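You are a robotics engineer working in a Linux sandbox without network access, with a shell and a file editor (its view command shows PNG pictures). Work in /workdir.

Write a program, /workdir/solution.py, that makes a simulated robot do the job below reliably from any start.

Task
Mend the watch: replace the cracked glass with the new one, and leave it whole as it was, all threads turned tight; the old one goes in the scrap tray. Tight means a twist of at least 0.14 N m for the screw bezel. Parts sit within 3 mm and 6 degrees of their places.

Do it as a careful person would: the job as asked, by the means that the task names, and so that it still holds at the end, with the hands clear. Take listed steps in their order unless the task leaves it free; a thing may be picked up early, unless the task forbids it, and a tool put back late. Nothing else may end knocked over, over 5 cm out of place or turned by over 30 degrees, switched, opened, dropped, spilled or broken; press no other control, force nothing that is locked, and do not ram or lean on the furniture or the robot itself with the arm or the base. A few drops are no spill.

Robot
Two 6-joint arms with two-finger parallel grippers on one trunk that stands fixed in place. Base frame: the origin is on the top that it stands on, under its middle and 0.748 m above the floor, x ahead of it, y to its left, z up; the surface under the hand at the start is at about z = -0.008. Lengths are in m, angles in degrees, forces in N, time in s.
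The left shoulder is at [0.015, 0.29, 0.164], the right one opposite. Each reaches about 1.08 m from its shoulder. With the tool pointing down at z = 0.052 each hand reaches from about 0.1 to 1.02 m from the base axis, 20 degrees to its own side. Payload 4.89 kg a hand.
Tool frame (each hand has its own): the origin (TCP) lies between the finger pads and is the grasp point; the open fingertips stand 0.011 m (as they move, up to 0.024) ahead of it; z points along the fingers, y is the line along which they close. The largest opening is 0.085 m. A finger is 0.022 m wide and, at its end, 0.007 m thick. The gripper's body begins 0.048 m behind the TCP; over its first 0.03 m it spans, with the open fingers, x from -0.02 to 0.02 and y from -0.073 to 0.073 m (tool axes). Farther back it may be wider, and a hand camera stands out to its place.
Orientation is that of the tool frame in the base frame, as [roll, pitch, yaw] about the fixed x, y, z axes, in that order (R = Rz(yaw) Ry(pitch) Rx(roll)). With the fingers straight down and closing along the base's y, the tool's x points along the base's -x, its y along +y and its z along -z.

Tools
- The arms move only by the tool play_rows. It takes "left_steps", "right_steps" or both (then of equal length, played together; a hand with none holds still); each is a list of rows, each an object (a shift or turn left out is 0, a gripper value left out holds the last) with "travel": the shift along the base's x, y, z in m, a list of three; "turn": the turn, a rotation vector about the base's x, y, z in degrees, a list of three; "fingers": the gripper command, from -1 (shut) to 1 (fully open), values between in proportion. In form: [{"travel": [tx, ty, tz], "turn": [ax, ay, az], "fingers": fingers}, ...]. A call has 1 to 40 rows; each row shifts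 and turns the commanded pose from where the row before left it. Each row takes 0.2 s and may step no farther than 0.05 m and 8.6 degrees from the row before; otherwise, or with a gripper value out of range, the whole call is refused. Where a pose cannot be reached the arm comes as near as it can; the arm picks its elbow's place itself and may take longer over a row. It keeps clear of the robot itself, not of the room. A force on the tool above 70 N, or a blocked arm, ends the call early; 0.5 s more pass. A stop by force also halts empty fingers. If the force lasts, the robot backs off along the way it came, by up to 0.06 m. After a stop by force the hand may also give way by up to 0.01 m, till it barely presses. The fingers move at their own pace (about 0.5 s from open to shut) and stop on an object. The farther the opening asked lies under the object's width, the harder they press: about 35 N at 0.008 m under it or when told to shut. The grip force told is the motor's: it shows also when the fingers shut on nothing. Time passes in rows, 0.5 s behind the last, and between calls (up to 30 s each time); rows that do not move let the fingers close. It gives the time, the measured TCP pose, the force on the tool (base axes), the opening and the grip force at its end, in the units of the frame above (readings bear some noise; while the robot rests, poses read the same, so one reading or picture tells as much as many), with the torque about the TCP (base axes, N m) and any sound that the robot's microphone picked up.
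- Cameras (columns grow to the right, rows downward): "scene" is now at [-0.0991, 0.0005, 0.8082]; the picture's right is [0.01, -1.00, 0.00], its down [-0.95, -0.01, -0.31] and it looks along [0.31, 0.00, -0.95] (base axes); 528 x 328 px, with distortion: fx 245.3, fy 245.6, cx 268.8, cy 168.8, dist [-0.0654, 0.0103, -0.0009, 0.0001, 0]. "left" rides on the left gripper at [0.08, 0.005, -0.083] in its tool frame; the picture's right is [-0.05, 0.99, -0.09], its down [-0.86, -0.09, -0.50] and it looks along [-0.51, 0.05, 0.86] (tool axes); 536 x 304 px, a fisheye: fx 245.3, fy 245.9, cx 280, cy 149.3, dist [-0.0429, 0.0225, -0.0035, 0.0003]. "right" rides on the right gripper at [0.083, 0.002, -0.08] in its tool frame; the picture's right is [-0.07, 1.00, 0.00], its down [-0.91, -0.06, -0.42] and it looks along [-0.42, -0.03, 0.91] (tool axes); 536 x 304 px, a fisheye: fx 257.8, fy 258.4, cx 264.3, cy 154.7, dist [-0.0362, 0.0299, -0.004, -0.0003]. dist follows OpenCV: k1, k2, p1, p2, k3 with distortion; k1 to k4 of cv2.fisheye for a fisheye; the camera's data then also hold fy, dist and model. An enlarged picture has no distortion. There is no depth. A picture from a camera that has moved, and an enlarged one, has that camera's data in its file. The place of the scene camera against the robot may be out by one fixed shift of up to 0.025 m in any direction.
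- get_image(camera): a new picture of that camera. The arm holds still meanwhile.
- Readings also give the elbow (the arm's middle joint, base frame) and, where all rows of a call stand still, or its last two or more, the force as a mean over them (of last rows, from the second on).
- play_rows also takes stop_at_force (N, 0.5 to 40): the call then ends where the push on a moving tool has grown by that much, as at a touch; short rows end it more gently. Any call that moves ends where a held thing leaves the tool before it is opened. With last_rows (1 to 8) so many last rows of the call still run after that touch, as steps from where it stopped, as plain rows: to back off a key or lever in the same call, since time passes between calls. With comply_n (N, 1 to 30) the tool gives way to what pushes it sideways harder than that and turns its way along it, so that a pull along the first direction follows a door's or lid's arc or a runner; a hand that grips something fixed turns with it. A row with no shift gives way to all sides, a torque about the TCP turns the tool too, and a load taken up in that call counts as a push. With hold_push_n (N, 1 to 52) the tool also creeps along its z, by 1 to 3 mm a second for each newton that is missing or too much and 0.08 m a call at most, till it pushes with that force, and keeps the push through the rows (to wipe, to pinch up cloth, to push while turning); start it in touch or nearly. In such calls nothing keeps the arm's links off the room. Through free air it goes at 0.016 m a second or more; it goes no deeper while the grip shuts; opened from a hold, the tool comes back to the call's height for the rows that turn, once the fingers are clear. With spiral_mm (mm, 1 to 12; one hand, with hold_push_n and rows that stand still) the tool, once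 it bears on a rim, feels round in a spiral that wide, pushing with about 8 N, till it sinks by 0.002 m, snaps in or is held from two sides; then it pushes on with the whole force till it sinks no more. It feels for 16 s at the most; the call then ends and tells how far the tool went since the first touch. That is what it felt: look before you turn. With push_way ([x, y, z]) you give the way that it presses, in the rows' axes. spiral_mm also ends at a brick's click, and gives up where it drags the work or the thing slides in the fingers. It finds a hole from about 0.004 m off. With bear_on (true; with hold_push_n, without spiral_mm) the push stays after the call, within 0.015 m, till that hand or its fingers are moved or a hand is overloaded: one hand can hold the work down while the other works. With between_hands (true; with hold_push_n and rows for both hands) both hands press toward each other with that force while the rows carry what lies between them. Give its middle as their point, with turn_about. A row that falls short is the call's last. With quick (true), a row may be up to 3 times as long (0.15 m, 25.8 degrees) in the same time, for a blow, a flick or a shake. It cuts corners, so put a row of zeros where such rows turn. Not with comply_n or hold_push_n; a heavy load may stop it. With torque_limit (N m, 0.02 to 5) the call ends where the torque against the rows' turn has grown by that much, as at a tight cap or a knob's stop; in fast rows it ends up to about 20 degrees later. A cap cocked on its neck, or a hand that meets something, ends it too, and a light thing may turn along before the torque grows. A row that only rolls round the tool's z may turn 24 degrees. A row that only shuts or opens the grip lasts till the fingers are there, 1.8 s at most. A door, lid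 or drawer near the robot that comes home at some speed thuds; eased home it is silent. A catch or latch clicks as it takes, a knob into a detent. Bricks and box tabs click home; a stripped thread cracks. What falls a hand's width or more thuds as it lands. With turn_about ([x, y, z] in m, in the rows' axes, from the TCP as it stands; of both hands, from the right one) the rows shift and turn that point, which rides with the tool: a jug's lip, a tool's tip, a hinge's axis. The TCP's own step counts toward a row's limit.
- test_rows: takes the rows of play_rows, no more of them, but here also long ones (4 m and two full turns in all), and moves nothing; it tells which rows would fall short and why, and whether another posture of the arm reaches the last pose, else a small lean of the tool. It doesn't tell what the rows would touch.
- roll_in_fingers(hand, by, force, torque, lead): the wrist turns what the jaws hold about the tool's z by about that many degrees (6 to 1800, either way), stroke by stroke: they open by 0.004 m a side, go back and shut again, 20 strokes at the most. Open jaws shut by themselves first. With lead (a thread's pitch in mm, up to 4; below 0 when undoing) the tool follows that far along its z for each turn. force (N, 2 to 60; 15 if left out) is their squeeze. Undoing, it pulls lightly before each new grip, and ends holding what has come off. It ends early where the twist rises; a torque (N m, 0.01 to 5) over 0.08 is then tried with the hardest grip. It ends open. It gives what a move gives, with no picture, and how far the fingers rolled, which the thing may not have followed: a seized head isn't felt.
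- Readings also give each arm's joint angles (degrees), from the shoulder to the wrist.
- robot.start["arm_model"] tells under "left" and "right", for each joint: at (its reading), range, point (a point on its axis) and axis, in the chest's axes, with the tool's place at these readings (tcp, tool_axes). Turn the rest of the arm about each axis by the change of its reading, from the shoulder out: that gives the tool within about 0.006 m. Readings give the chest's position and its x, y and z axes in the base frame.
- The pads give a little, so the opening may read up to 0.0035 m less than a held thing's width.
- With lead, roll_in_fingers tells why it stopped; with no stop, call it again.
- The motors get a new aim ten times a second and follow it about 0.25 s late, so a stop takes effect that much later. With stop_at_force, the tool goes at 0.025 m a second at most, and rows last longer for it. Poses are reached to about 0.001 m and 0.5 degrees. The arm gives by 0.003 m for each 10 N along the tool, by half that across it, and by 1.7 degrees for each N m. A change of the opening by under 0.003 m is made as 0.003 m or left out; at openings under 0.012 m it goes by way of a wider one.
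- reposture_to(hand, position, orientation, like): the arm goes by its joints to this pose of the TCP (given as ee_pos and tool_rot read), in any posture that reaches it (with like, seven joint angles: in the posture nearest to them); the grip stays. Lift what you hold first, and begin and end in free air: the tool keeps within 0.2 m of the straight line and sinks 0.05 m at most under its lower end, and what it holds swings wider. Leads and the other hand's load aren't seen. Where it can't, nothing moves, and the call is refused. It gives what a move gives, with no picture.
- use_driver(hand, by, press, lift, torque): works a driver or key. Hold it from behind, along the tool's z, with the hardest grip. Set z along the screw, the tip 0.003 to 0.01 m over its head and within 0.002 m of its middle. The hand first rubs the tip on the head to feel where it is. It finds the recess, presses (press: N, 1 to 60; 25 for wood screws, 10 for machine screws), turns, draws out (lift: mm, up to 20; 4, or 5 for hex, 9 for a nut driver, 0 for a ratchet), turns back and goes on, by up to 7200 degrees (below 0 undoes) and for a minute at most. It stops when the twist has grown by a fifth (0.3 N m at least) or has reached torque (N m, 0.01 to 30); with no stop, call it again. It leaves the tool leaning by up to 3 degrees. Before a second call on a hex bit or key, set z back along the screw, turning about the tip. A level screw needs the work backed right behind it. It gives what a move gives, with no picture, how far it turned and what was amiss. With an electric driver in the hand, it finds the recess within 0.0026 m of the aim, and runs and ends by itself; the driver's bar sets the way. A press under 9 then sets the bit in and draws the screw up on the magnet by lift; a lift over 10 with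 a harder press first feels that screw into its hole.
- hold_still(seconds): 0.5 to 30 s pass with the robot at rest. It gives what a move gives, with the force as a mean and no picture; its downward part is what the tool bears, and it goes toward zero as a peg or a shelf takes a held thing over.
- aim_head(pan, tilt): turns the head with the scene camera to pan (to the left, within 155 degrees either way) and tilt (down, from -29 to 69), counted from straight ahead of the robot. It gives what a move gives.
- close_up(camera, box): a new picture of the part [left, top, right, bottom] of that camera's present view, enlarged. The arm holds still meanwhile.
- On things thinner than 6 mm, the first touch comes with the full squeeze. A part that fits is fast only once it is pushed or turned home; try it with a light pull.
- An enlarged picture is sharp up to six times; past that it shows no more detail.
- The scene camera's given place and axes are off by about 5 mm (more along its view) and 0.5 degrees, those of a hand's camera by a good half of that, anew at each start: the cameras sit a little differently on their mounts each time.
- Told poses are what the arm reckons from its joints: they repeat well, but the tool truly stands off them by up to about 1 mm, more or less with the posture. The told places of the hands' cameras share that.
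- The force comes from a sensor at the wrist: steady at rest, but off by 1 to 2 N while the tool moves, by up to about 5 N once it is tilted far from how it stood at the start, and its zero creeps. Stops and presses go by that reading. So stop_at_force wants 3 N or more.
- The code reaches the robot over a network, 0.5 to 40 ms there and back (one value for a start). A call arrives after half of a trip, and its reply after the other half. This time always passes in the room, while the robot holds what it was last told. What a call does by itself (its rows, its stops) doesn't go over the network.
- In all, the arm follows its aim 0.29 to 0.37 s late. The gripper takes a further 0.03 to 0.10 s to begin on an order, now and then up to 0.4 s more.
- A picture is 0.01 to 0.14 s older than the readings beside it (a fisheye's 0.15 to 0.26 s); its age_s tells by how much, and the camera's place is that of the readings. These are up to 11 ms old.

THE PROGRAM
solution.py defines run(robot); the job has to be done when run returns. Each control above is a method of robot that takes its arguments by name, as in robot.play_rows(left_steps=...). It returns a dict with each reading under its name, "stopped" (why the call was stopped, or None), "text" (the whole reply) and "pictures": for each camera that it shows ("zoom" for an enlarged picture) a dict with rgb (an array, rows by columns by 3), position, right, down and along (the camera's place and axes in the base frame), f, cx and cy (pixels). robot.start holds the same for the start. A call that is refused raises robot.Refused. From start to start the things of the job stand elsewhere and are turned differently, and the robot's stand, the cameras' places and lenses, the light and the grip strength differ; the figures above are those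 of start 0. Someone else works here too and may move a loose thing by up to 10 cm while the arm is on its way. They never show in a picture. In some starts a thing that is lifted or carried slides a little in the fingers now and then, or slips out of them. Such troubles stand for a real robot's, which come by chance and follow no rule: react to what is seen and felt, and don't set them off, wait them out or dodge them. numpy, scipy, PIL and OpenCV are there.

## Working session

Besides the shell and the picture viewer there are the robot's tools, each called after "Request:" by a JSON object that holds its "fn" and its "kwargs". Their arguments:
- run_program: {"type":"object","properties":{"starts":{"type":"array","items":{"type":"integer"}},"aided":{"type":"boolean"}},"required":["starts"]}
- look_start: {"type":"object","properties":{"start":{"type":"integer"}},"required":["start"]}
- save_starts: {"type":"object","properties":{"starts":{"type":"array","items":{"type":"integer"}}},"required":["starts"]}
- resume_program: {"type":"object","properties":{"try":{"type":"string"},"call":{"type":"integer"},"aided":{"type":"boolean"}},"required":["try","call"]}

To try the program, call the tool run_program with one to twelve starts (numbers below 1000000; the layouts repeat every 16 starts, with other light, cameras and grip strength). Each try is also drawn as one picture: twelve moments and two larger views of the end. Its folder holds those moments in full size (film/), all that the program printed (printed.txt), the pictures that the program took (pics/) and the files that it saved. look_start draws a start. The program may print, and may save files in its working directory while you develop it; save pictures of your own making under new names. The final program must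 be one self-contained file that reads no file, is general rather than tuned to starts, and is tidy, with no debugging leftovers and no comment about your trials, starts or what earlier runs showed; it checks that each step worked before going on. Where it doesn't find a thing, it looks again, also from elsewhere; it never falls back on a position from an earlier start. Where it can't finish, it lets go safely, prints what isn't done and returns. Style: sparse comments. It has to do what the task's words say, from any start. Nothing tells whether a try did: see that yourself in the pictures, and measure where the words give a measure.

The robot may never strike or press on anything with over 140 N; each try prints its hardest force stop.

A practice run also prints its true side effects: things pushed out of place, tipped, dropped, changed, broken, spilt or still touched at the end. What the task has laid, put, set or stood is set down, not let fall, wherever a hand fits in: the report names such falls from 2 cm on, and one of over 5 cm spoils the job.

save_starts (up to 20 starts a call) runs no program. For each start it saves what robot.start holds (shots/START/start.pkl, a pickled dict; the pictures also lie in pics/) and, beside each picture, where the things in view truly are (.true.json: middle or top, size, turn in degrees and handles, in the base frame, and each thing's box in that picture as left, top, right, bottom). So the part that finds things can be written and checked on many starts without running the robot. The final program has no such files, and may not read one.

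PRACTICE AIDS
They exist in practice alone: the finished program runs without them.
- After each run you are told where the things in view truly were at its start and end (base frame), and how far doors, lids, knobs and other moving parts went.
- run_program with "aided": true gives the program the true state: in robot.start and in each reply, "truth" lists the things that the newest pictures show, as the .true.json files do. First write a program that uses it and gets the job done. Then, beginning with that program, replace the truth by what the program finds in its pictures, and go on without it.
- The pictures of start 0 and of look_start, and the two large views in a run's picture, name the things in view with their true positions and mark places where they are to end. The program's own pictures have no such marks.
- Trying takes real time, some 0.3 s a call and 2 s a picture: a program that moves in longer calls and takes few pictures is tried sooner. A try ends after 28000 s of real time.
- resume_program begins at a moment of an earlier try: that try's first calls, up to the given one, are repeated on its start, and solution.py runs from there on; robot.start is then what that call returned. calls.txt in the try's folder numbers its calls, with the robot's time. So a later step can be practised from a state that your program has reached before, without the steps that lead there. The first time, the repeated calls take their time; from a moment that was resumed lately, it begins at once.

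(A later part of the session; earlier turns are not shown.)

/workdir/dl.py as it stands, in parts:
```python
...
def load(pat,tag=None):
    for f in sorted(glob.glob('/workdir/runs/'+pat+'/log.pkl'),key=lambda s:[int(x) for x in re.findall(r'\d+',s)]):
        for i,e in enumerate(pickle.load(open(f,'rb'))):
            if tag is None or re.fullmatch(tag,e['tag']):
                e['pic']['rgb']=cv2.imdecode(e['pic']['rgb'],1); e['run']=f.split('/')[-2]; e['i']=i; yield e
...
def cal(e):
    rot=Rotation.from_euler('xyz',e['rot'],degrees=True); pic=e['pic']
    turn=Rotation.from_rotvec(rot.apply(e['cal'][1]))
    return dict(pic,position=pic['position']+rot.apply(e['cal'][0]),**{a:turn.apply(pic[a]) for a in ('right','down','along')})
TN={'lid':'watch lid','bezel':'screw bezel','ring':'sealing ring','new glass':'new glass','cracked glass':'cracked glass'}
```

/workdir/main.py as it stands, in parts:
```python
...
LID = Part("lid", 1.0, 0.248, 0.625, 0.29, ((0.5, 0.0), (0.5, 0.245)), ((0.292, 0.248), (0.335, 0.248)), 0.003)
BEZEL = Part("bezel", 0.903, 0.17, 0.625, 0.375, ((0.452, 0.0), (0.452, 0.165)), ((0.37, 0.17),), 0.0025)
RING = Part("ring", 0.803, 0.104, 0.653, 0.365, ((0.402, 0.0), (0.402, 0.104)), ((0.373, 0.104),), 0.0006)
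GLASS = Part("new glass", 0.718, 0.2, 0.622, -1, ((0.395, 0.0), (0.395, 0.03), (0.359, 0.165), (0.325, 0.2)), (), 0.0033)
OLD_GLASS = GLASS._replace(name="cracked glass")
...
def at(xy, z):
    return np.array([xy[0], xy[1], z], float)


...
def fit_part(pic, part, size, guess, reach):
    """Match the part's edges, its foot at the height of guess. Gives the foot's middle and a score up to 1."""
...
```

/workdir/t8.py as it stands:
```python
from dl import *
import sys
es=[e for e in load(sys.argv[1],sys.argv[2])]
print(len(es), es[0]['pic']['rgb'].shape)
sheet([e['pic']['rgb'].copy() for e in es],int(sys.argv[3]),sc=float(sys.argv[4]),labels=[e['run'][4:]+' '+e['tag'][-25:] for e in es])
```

```bash
cd /workdir && cat > tr.sh <<'E'
#!/bin/bash
# tr.sh RUN PATTERN BEFORE AFTER
grep -v "TEST\|get_image\|close_up" runs/$1/trace.txt | grep -m${5:-1} -B$3 -A$4 -- "$2" | sed -E 's#^([0-9]+) ([^ ]*/)?([^ /]*/[^ /]*) #\1 \3 #; s/\{.stop_at_force.: /{/; s/Tz [-0-9.]* //; s/ play / /; s/; the commanded.*//; s/stopped in row//; s/\[-?1[78][0-9]\.[0-9], (-?[0-9.]+, -?[0-9.]+)\] F/[\1] F/' | cut -c1-${6:-170}
E
chmod +x tr.sh; ./tr.sh 045_start7 SLIPPED 5 32; grep "##" runs/045_start7/trace.txt | head -12; ./tr.sh 045_start11 "retire" 7 1; grep "put_in_tray/let_go" runs/045_start11/trace.txt | tail -1 | cut -c150-
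```

```text
91 straddle/travel  t88 l [190.8, 140.7, 66.9] [0.1, 0.0] F [-0.3, 0.7, 0.7] op 72.3 0.1  
92 grasp/straddle {4.0} t93 l [190.9, 140.9, 49.5] [0.1, 0.0] F [-0.2, 0.2, 0.1] op 72.3 0.0  
93 pull_lid/grasp  t94 l [191.0, 140.4, 49.4] [0.1, 0.0] F [0.0, 0.1, 0.6] op 58.0 23.8  
94 move/pull_lid  t98 l [190.8, 140.2, 65.3] [0.1, 0.0] F [-0.4, 0.4, -0.2] op 48.4 0.1 STOP ['heard: pop', ' 17 (left hand): the held thing left the tool
        > watch lid [191, 141, 35] 0 -95.0
    ## SLIPPED lid
95 move/let_go  t99 l [190.8, 140.2, 65.2] [0.1, 0.0] F [-0.3, 0.2, -0.4] op 68.4 0.1  
96 move/let_go  t100 l [191.2, 140.3, 80.9] [0.0, 0.0] F [-0.8, 0.8, -0.5] op 68.4 0.1  
99 search/travel  t102 l [219.9, -0.2, 280.0] [0.1, 0.0] F [-0.2, 0.7, -0.4] op 68.4 0.0  
100 find_on_mat/search  t103 l [219.9, -0.2, 279.7] [0.1, 0.0] F [-0.3, 0.8, -0.3] op 20.0 0.0  
104 move/pick  t106 l [219.9, -0.2, 279.7] [0.1, 0.0] F [-0.2, 0.8, -0.2] op 85.3 0.0  
106 pick/travel  t108 l [209.6, -115.9, 80.8] [0.1, 44.9] F [-0.2, 0.1, 0.2] op 85.3 0.0  
    ## on bench lid [ 0.2145 -0.1107 -0.0095] 0.13
110 snapshots/travel  t112 l [160.2, 20.1, 260.5] [0.2, 150.1] F [-0.7, -0.2, -0.7] op 85.3 0.0  
111 find_fallen/snapshots  t113 l [160.2, 20.0, 260.4] [0.1, 150.1] F [-0.5, -0.1, -0.7] op 20.0 0.1  
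115 snapshots/travel  t119 l [229.8, -99.5, 259.8] [0.0, 0.2] F [-0.2, 0.4, -0.3] op 20.0 0.1  
116 find_fallen/snapshots  t120 l [229.8, -99.3, 259.8] [-0.1, 0.4] F [-0.1, 0.4, -0.1] op 20.0 0.1  
120 snapshots/travel  t123 l [229.7, 160.3, 259.5] [-0.1, 0.4] F [-0.3, -0.5, 0.7] op 20.0 0.1  
121 find_fallen/snapshots  t124 l [229.9, 160.1, 259.6] [-0.1, 0.4] F [-0.3, -0.2, 0.6] op 20.0 0.0  
    ## fallen lid [0.01, 0.0, 0.0, 0.01, 0.0, 0.0, 0.03] [ 337. -154.   43.] [-0.57 -0.82  0.01]
126 search/travel  t132 l [219.9, -0.1, 279.8] [-0.1, 0.4] F [-0.1, 0.2, 0.6] op 20.0 0.0  
127 find_on_mat/search  t132 l [220.0, 0.2, 279.8] [-0.1, 0.4] F [-0.1, 0.2, 0.3] op 20.0 0.1  
131 move/pick  t135 l [220.0, 0.2, 279.8] [-0.1, -0.1] F [0.0, 0.3, 0.1] op 85.3 0.0  
133 pick/travel  t139 l [156.9, -117.9, 80.7] [-0.1, 135.0] F [-0.3, 0.4, 0.4] op 85.3 0.0  
    ## on bench lid [ 0.1548 -0.1117 -0.0095] 0.16
138 search/travel  t144 l [220.5, 0.3, 279.9] [0.1, 0.0] F [-0.2, 0.3, -0.1] op 85.3 0.1  
139 find_on_mat/search  t145 l [220.6, 0.3, 279.9] [0.1, -0.1] F [-0.3, 0.3, -0.2] op 20.0 0.1  
143 move/pick  t148 l [220.6, 0.3, 279.8] [0.1, -0.1] F [-0.4, 0.3, -0.2] op 84.8 0.1  
145 pick/travel  t150 l [158.9, -180.8, 80.9] [-0.2, 45.0] F [-0.6, 0.9, 0.1] op 84.8 0.0  
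    ## on bench lid [ 0.1676 -0.1702 -0.0095] 0.15
149 snapshots/travel  t154 l [160.0, 19.9, 259.4] [0.1, 150.2] F [-0.9, 0.6, -0.2] op 84.8 0.1  
150 find_fallen/snapshots  t156 l [160.1, 20.2, 259.5] [0.0, 150.2] F [-0.6, 0.4, -0.6] op 20.3 0.1  
154 snapshots/travel  t161 l [229.6, -99.7, 259.6] [0.0, 0.1] F [-0.3, 0.4, -0.2] op 20.3 0.0  
155 find_fallen/snapshots  t162 l [229.6, -99.6, 259.6] [0.0, 0.2] F [-0.1, 0.3, 0.0] op 20.3 0.0  
159 snapshots/travel  t165 l [230.3, 160.0, 259.9] [-0.1, 0.2] F [-0.8, 0.6, 0.2] op 20.3 0.0  
160 find_fallen/snapshots  t166 l [230.4, 160.0, 260.0] [0.0, 0.2] F [-1.0, 0.1, 0.1] op 20.3 0.0  
    ## fallen lid [0.07, 0.07, 0.07, 0.07, 0.04, 0.04, 0.01] [ 313. -130.   65.] [-0.45 -0.88  0.12]
165 search/travel  t173 l [220.4, -0.4, 280.0] [0.0, 0.2] F [0.2, 0.7, 0.2] op 20.3 0.1  
    ## SLIPPED lid
    ## on bench lid [ 0.2145 -0.1107 -0.0095] 0.13
    ## fallen lid [0.01, 0.0, 0.0, 0.01, 0.0, 0.0, 0.03] [ 337. -154.   43.] [-0.57 -0.82  0.01]
    ## on bench lid [ 0.1548 -0.1117 -0.0095] 0.16
    ## on bench lid [ 0.1676 -0.1702 -0.0095] 0.15
    ## fallen lid [0.07, 0.07, 0.07, 0.07, 0.04, 0.04, 0.01] [ 313. -130.   65.] [-0.45 -0.88  0.12]
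    ## on bench lid [ 0.2145 -0.1115 -0.0095] 0.13
    ## on bench lid [ 0.2157 -0.1103 -0.0095] 0.13
    ## fallen lid [0.05, 0.05, 0.05, 0.05, 0.03, 0.03, 0.15] [ 339. -149.   21.] [-0.78 -0.54  0.32]
    ## on bench lid [ 0.2152 -0.1103 -0.0095] 0.14
    ## on bench lid [ 0.1676 -0.1692 -0.0095] 0.15
    ## fallen lid [0.02, 0.02, 0.02, 0.02, 0.02, 0.02, 0.0] [-47. -33.  34.] [-0.29 -0.65  0.7 ]
        > cracked glass [165, 228, 24] 0 113.0
262 put_in_tray/lower {3.5} t423 r [165.2, 228.0, 27.6] [0.1, 0.1] F [0.6, 0.2, 0.6] op 38.7 28.1 STOP 
        > cracked glass [165, 228, 8] 0 113.0
263 put_in_tray/let_go  t424 r [165.2, 228.0, 27.5] [0.1, 0.1] F [0.6, -0.3, 0.2] op 45.9 0.0  
264 put_in_tray/let_go  t425 r [165.3, 228.0, 62.1] [0.1, 0.1] F [0.7, -0.4, -1.1] op 45.9 0.1  ['right hand out of reach, approached as far as the arm can: row 2 (row 2:
265 put_in_tray/let_go  t426 r [165.3, 228.1, 62.0] [0.1, 0.1] F [1.2, -0.2, -1.0] op 45.9 0.0  ['right hand out of reach, approached as far as the arm can: row 1 (row 1:
266 put_in_tray/let_go  t427 r [165.3, 228.1, 62.0] [0.1, 0.1] F [0.9, -0.4, -1.0] op 45.9 0.0  ['right hand out of reach, approached as far as the arm can: row 1 (row 1:
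267 retire  t428 r [165.3, 228.1, 62.0] [0.1, 0.1] F [0.8, -0.6, -1.0] op 58.0 0.0  
268 retire  t429 r [165.3, 227.9, 66.5] [0.1, 0.1] F [0.2, -0.6, -1.1] op 58.0 0.0  ['right hand out of reach, approached as far as the arm can: row 1 (row 1: the arm wou
t of reach, approached as far as the arm can: row 1 (row 1: the arm would meet the other arm; short by 0.011 m and 0.0 degrees)']
```

```bash
cd /workdir && python - <<'E'
import pickle,json,glob,numpy as np
s=pickle.load(open('shots/0/start.pkl','rb'))
print(json.dumps(s['arm_model']['left'])[:1500])
for k in range(16):
    for f in glob.glob(f'shots/{k}/pics/*scene*.true.json'):
        T=json.load(open(f)); T=T if isinstance(T,list) else T.get('things',T)
        L=[t for t in T if t['name']=='leaflet']; W=[t for t in T if t['name']=='watch lid']
        if L: print(k,L[0]['centre'],L[0]['size'],L[0]['yaw'],L[0].get('tilt'),W and W[0]['centre'][:2])
E
./tr.sh 045_start2 "forearm on" 8 0; grep -n "> leaflet" runs/045_start1/trace.txt runs/045_start2/trace.txt runs/045_start14/trace.txt
```

```text
{"at": [19.14, 10.38, 0.01, 84.66, 94.9, 89.88, 19.21], "range": [[-170.0, 170.0], [-95.0, 112.0], [0.0, 0.0], [2.0, 164.0], [-66.0, 273.0], [-170.0, 170.0], [-175.0, 175.0]], "point": [[0.06, 0.42, 0.0], [0.0148, 0.2896, 0.0], [0.0148, 0.2896, 0.0], [0.13, 0.3883, 0.4181], [0.4989, 0.2603, 0.3836], [0.4573, 0.1403, 0.3836], [0.5515, 0.1074, 0.2834]], "axis": [[0.0, 0.0, -1.0], [0.3279, 0.9447, 0.0], [0.0, 0.0, 0.0], [0.3279, 0.9447, 0.0], [-0.3279, -0.9447, 0.0], [0.9447, -0.3279, -0.0024], [0.003, 0.0012, 1.0]], "slides": [false, false, false, false, false, false, false], "tcp": [0.551, 0.1072, 0.1414], "tool_axes": [[-1.0, -0.0013, 0.003], [-0.0013, 1.0, -0.0012], [-0.003, -0.0012, -1.0]]}
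0 [0.437, -0.044, 0.126] [0.426, 0.195, 0.269] -95.0 0 [0.097, 0.059]
1 [0.365, -0.05, 0.129] [0.415, 0.19, 0.262] -86.0 0 [0.106, 0.076]
2 [0.432, 0.18, 0.138] [0.438, 0.201, 0.277] -105.0 0 [0.164, 0.111]
3 [0.524, 0.114, 0.133] [0.452, 0.207, 0.285] -73.0 0 [0.165, 0.156]
4 [0.452, -0.083, 0.136] [0.454, 0.208, 0.287] -81.0 0 [0.191, 0.055]
5 [0.437, 0.209, 0.135] [0.445, 0.204, 0.281] -80.0 0 [0.163, 0.142]
6 [0.38, 0.096, 0.136] [0.43, 0.197, 0.272] -108.0 0 [0.094, 0.115]
7 [0.435, 0.088, 0.117] [0.399, 0.183, 0.252] -85.0 0 [0.191, 0.141]
8 [0.416, 0.049, 0.116] [0.389, 0.178, 0.245] -69.0 0 [0.136, 0.148]
9 [0.551, -0.034, 0.134] [0.454, 0.208, 0.287] -90.0 0 [0.196, 0.131]
10 [0.481, 0.082, 0.135] [0.445, 0.204, 0.281] -88.0 0 [0.154, 0.125]
12 [0.454, 0.018, 0.123] [0.391, 0.179, 0.247] -78.0 0 [0.167, 0.115]
13 [0.469, -0.042, 0.125] [0.41, 0.188, 0.259] -102.0 0 [0.159, 0.021]
14 [0.499, 0.137, 0.129] [0.439, 0.201, 0.277] -64.0 0 [0.178, 0.11]
15 [0.458, 0.074, 0.118] [0.401, 0.184, 0.254] -85.0 0 [0.164, 0.117]
337 turn_over/let_go  t424 l [302.3, -79.9, 23.4] [0.1, -0.1] F [0.3, 0.2, 0.4] op 51.1 0.0  
338 turn_over/let_go  t426 l [302.2, -80.2, 87.1] [-0.1, -0.1] F [0.3, 0.5, 0.4] op 51.1 0.1  
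339 turn_over/seize  t426 l [302.1, -80.1, 86.8] [-0.2, -0.1] F [0.2, 0.1, 0.5] op 61.2 0.1  
341 seize/travel  t434 l [301.7, -85.3, 86.4] [-0.1, -89.9] F [0.0, 0.6, 0.3] op 61.2 0.0  ['the left forearm leant on something, up to 5 N']
        > leaflet [393, 215, 138] 0 -116.0
342 seize/travel  t436 l [301.6, -86.2, 87.5] [29.9, -90.1] F [-0.1, -0.2, 0.4] op 61.2 0.0  ['the left forearm leant on something, up to 4 N']
        > leaflet [394, 208, 138] 0 -115.0
343 seize/travel  t436 l [302.3, -85.4, 60.7] [29.9, -90.1] F [-0.1, -0.2, 0.9] op 61.2 0.1  ['the left forearm leant on something, up to 9 N']
344 turn_over/seize {4.0} t442 l [305.5, -98.4, 55.8] [28.6, -89.7] F [0.2, 0.1, 0.0] op 61.2 0.0 STOP ['the left forearm leant on something, up to 72 N', 'hardest press 
runs/045_start1/trace.txt:6:        > leaflet [365, -50, 129] 0 -86.0
runs/045_start1/trace.txt:582:        > leaflet [367, -51, 129] 0 -86.0
runs/045_start1/trace.txt:585:        > leaflet [368, -51, 129] 0 -86.0
runs/045_start1/trace.txt:589:        > leaflet [383, -72, 129] 0 -89.0
runs/045_start1/trace.txt:613:        > leaflet [384, -73, 129] 0 -89.0
runs/045_start1/trace.txt:703:        > leaflet [385, -78, 129] 0 -89.0
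runs/045_start1/trace.txt:706:        > leaflet [385, -82, 129] 0 -89.0
runs/045_start1/trace.txt:708:        > leaflet [385, -83, 129] 0 -89.0
runs/045_start2/trace.txt:7:        > leaflet [432, 180, 138] 0 -105.0
runs/045_start2/trace.txt:262:        > leaflet [393, 215, 138] 0 -116.0
runs/045_start2/trace.txt:264:        > leaflet [394, 208, 138] 0 -115.0
runs/045_start2/trace.txt:267:        > leaflet [393, 212, 138] 0 -115.0
runs/045_start2/trace.txt:275:        > leaflet [379, 268, 138] 0 -113.0
runs/045_start2/trace.txt:277:        > leaflet [379, 267, 139] 0 -113.0
runs/045_start2/trace.txt:279:        > leaflet [379, 268, 138] 0 -113.0
runs/045_start2/trace.txt:286:        > leaflet [379, 267, 139] 0 -113.0
runs/045_start2/trace.txt:288:        > leaflet [379, 267, 138] 0 -113.0
runs/045_start2/trace.txt:290:        > leaflet [379, 268, 138] 0 -113.0
runs/045_start2/trace.txt:307:        > leaflet [392, 258, 138] 0 -109.0
runs/045_start2/trace.txt:314:        > leaflet [404, 251, 138] 0 -106.0
runs/045_start2/trace.txt:316:        > leaflet [408, 248, 138] 0 -105.0
runs/045_start2/trace.txt:406:        > leaflet [416, 242, 138] 0 -102.0
runs/045_start2/trace.txt:417:        > leaflet [378, 271, 138] 0 -112.0
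runs/045_start2/trace.txt:419:        > leaflet [378, 265, 138] 0 -112.0
runs/045_start2/trace.txt:422:        > leaflet [387, 299, 138] 0 -111.0
runs/045_start2/trace.txt:429:        > leaflet [376, 341, 138] 0 -111.0
runs/045_start2/trace.txt:431:        > leaflet [375, 343, 138] 0 -111.0
runs/045_start2/trace.txt:433:        > leaflet [375, 346, 138] 0 -111.0
runs/045_start2/trace.txt:441:        > leaflet [375, 345, 138] 0 -111.0
runs/045_start2/trace.txt:443:        > leaflet [374, 345, 138] 0 -111.0
runs/045_start2/trace.txt:446:        > leaflet [373, 346, 138] 0 -111.0
runs/045_start2/trace.txt:461:        > leaflet [373, 343, 143] 1 -111.0
runs/045_start2/trace.txt:463:        > leaflet [372, 344, 142] 1 -111.0
runs/045_start2/trace.txt:465:        > leaflet [372, 344, 140] 1 -111.0
runs/045_start2/trace.txt:470:        > leaflet [371, 343, 141] 1 -110.0
runs/045_start2/trace.txt:472:        > leaflet [371, 343, 142] 1 -110.0
runs/045_start2/trace.txt:474:        > leaflet [369, 339, 138] 0 -109.0
runs/045_start14/trace.txt:6:        > leaflet [499, 137, 129] 0 -64.0
runs/045_start14/trace.txt:908:        > leaflet [507, 143, 129] 0 -66.0
runs/045_start14/trace.txt:910:        > leaflet [519, 145, 129] 0 -69.0
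runs/045_start14/trace.txt:912:        > leaflet [521, 146, 129] 0 -69.0
```

```bash
cd /workdir && ./tr.sh 045_start8 "turn_over.*left the tool" 4 0 2; ./tr.sh 045_start8 "put_on/move/pick/grasp play" 0 0 2;  echo; ./tr.sh 045_start1 "leant on" 0 0 4; ./tr.sh 045_start2 "leant on" 0 0 2; ./tr.sh 045_start14 "leant on" 0 0 3; echo; ./tr.sh 045_start14 "fallen lid" 2 22 1
```

```text
508 pick/grasp  t595 l [226.9, 118.7, 19.4] [0.0, 44.9] F [0.2, -0.1, 1.3] op 46.4 33.6  
--
509 pick/grasp  t596 l [226.9, 118.7, 19.3] [0.0, 44.9] F [0.2, -0.6, 1.3] op 62.4 0.0  

341 seize/travel  t434 l [301.7, -85.3, 86.4] [-0.1, -89.9] F [0.0, 0.6, 0.3] op 61.2 0.0  ['the left forearm leant on something, up to 5 N']
--
342 seize/travel  t436 l [301.6, -86.2, 87.5] [29.9, -90.1] F [-0.1, -0.2, 0.4] op 61.2 0.0  ['the left forearm leant on something, up to 4 N']

952 snapshots/travel  t1454 l [230.1, 159.9, 260.2] [0.1, 0.2] F [0.4, -0.5, 0.2] op 20.4 0.1  
953 find_fallen/snapshots  t1455 l [230.0, 160.0, 259.9] [0.1, 0.2] F [0.1, -0.5, 0.0] op 20.4 0.1  
    ## fallen lid [-0.01, -0.01, -0.01, -0.01, -0.12, -0.12, 0.0] [ 239. -195.   67.] [ 0.07 -0.78  0.62]
958 search/travel  t1463 l [219.6, -0.3, 279.5] [0.1, 0.2] F [0.6, 0.3, -0.2] op 20.4 0.0  
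959 find_on_mat/search  t1464 l [219.8, 0.1, 279.6] [0.1, 0.2] F [0.6, 0.4, 0.1] op 20.4 0.0  
963 move/pick  t1466 l [219.8, 0.1, 279.6] [0.1, 0.2] F [0.6, 0.3, 0.2] op 85.3 0.0  
965 pick/travel  t1469 l [313.8, 130.9, 82.8] [0.0, 0.1] F [0.6, -0.2, 0.2] op 85.3 0.1  
    ## on bench lid [ 0.318   0.1234 -0.0103] 0.12
970 search/travel  t1472 l [219.6, 0.0, 280.2] [-0.2, 0.1] F [0.0, 0.3, -0.5] op 85.3 0.0  
971 find_on_mat/search  t1473 l [220.0, 0.0, 280.0] [-0.1, 0.1] F [0.3, 0.2, -0.2] op 20.0 0.0  
975 move/pick  t1476 l [220.0, 0.0, 280.0] [-0.1, 0.1] F [0.3, 0.1, -0.2] op 85.3 0.1  
977 pick/travel  t1478 l [314.0, 131.3, 82.9] [0.0, 0.1] F [0.0, -0.8, 0.2] op 85.3 0.0  
    ## on bench lid [ 0.3182  0.1234 -0.0103] 0.11
981 snapshots/travel  t1483 l [160.0, 19.8, 260.1] [-0.2, 149.9] F [0.3, 0.1, 0.0] op 85.3 0.2  
982 find_fallen/snapshots  t1485 l [160.0, 19.7, 260.0] [-0.2, 149.9] F [0.5, 0.1, -0.1] op 20.0 0.0  
986 snapshots/travel  t1490 l [230.5, -100.1, 260.2] [0.0, 0.1] F [0.2, -0.4, 0.0] op 20.0 0.0  
987 find_fallen/snapshots  t1491 l [230.7, -100.2, 260.3] [0.0, 0.2] F [0.1, -0.1, -0.2] op 20.0 0.1  
991 snapshots/travel  t1494 l [229.9, 160.2, 260.0] [0.0, 0.2] F [0.2, -1.0, 0.4] op 20.0 0.1  
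992 find_fallen/snapshots  t1495 l [230.0, 160.1, 260.1] [0.0, 0.2] F [0.3, -1.2, 0.2] op 20.0 0.0  
    ## fallen lid [0.1, 0.1, 0.1, 0.1, 0.1, 0.1, -0.08] [355. 273.  21.] [0.99 0.   0.1 ]
997 search/travel  t1503 l [219.6, -0.6, 279.8] [0.0, 0.2] F [0.4, -0.2, -0.6] op 20.0 0.1  
998 find_on_mat/search  t1504 l [219.9, -0.3, 279.8] [0.0, 0.2] F [0.7, 0.3, -0.8] op 20.0 0.1  
1002 move/pick  t1506 l [219.9, -0.3, 279.7] [0.0, 0.2] F [0.7, 0.2, -0.9] op 85.3 0.0  
1004 pick/travel  t1508 l [314.2, 131.6, 82.9] [0.1, 0.2] F [0.7, -0.3, -0.4] op 85.3 0.1  
    ## on bench lid [ 0.3178  0.1238 -0.0103] 0.11
```

```bash
cd /workdir && grep "turn_over/seize play  " runs/045_start8/trace.txt | sed -n '7,10p' | cut -c60-220;  ./tr.sh 045_start1 "> leaflet .3[68][73]" 1 0 2; ./tr.sh 045_start14 "> leaflet .507" 2 0; grep -h "turn_over/touch_down play" runs/045_start1/trace.txt | cut -c100-160; python t8.py '045_*' cls 14 0.18
```

```text
0.0] [-179.8, -0.1, -0.1] F [0.5, -0.4, 0.7] Tz 0.0 op 65.9 0.0  
0.2] [-179.7, 0.0, 45.1] F [-0.4, -0.2, 0.7] Tz -0.01 op 65.9 0.0  
0.2] [179.9, 0.3, 45.1] F [0.4, -0.5, 0.6] Tz -0.01 op 32.1 0.1  
.2] [179.9, 0.1, -0.1] F [0.4, 0.2, 0.6] Tz -0.01 op 65.9 0.1  
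        > screw bezel [245, 243, 56] 85 -179.0
        > leaflet [367, -51, 129] 0 -86.0
--
        > scrap tray [120, -207, 7] 0 -96.0
        > leaflet [383, -72, 129] 0 -89.0
1045 seize/travel  t1551 l [358.3, 272.1, 83.2] [-0.3, -134.8] F [0.2, -1.4, 1.4] op 79.2 0.6  
        > scrap tray [226, -166, -5] None -95.0
        > leaflet [507, 143, 129] 0 -66.0
 F [-0.5, -0.3, -0.4] Tz 0.02 op 51.2 27.7  
 F [-1.3, 0.4, 0.6] Tz 0.02 op 51.2 27.6 STOP 
0] F [-1.4, 0.1, -1.3] Tz -0.18 op 51.2 27.7 STOP 
 F [-0.1, 0.2, -0.3] Tz 0.03 op 52.1 29.6  
 F [-0.4, 0.6, 0.7] Tz 0.02 op 52.1 29.5 STOP 
 F [-0.4, 0.2, 0.2] Tz 0.03 op 52.1 29.2  
 F [-0.6, -0.2, 0.5] Tz 0.03 op 52.1 28.8 STOP 
.5] F [-1.4, -0.1, -0.5] Tz -0.2 op 52.1 30.2 STOP 
-0.1, 0.1] F [-0.7, 0.2, 0.0] Tz 0.02 op 57.1 29.5  
-0.1, 0.1] F [-0.8, 0.9, 0.2] Tz 0.03 op 57.1 29.0 STOP 
-54.8, 89.4] F [-1.1, -0.2, -0.2] Tz -0.14 op 57.1 30.5 STOP 
0.2, -0.1] F [-0.7, 0.1, -0.5] Tz 0.03 op 56.8 27.3  
0.2, -0.1] F [-0.5, 0.1, 0.7] Tz 0.02 op 56.8 26.5 STOP 
 -54.7, 89.7] F [-1.8, 0.2, -0.1] Tz -0.21 op 56.8 28.2 STOP 
56 (536, 536, 3)
```

View /workdir/pics/a.png

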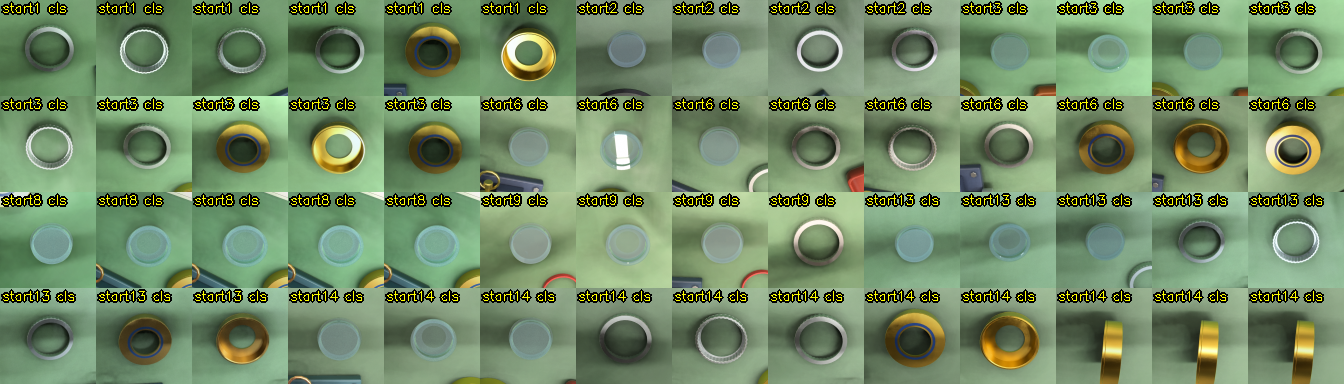

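```bash
cd /workdir && ./tr.sh 045_start8 "op 32.1" 7 3 1; cat > t13.py <<'E'
from dl import *
from main import *
P={p.name:p for p in (LID,BEZEL,RING,GLASS,OLD_GLASS)}
R={}
for e in load('04[45]_*','cls'):
    p=P[e['part']]; t=e['truth'][TN[p.name]]; g=at(e['pos'],e['bench']); H=p.height; r=p.outline[0][0]
    if t['tilt']==90: continue
    flip=tuple((r,p.height-h) for r,h in p.outline)
    if p==LID: ms=[p,p._replace(marks=((0.465,H),(0.27,0))),p._replace(marks=((0.465,H),))]
    elif p==BEZEL: ms=[p,p._replace(marks=((0.37,H),(r,H))),p._replace(marks=((0.37,0),(r,H))),p._replace(marks=((0.37,0),(0.41,H),(r,H)))]
    else: ms=[p,p._replace(outline=flip),p._replace(outline=flip,marks=((r,H),))]
    R.setdefault((p.name,t['tilt']>90),[]).append('/'.join(str(int(100*fit_part(cal(e),q,e['size'],g,0.012)[1])) for q in ms))
for k in sorted(R): print(k,*R[k])
E
python t13.py
```

```text
395 survey/search  t495 l [219.7, -0.1, 280.0] [-0.1, -0.1] F [0.5, -0.7, 0.7] op 20.5 0.1  
401 turn_over/seize  t498 l [219.7, -0.1, 280.0] [-0.1, -0.1] F [0.5, -0.4, 0.7] op 65.9 0.0  
403 seize/travel  t500 l [226.7, 120.1, 85.6] [0.1, 45.2] F [0.5, -1.1, 1.3] op 65.9 0.1  
404 seize/travel  t501 l [227.1, 119.4, 51.9] [0.0, 45.0] F [1.0, 0.0, 0.8] op 65.9 0.0  
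405 turn_over/seize {4.0} t504 l [227.3, 119.4, 36.1] [0.0, 45.1] F [1.1, -0.5, 1.1] op 65.9 0.1 STOP 
    ## seize stopped 19.3
406 turn_over/seize  t505 l [227.0, 119.4, 40.2] [0.0, 45.1] F [-0.4, -0.2, 0.7] op 65.9 0.0  
407 turn_over/seize  t506 l [227.0, 119.5, 40.2] [0.3, 45.1] F [0.4, -0.5, 0.6] op 32.1 0.1  
408 fit_glass/let_go  t507 l [227.0, 119.5, 40.2] [0.3, 45.1] F [0.3, -0.5, 0.4] op 52.1 0.0  
409 fit_glass/let_go  t508 l [226.4, 119.8, 85.5] [0.0, 45.1] F [0.5, -0.1, -0.5] op 52.1 0.1  
412 search/travel  t510 l [219.5, 0.3, 280.2] [-0.1, 0.1] F [0.6, 0.3, 0.2] op 52.1 0.1  
('bezel', False) 69/70/55/45 69/69/53/45 70/70/55/43 71/71/59/48 66/66/53/41 69/69/54/43 69/68/54/43 67/67/54/42 68/67/52/41 69/69/54/46 66/65/53/42 66/65/53/42 63/61/46/42 67/65/50/38
('bezel', True) 47/45/59/56 52/51/60/58 44/44/56/55 50/48/60/58 45/42/51/51 48/45/55/54 42/40/49/49
('lid', False) 87/42/47 87/45/51 87/46/52 87/43/49 85/45/47 85/41/49 88/43/48
('lid', True) 39/73/73 45/75/75 48/73/74 49/76/77 42/69/66 47/76/75
('new glass', False) 70/45/47 65/40/42 65/36/40 66/40/42 67/39/41 65/39/42 65/40/42 73/44/45 69/42/44 69/41/42 66/42/44 62/36/40 58/34/36 58/34/35
('new glass', True) 63/74/73 59/66/66 55/62/61 59/69/69 59/69/69 59/69/69 59/69/69 59/67/67 56/64/64 56/63/63
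```

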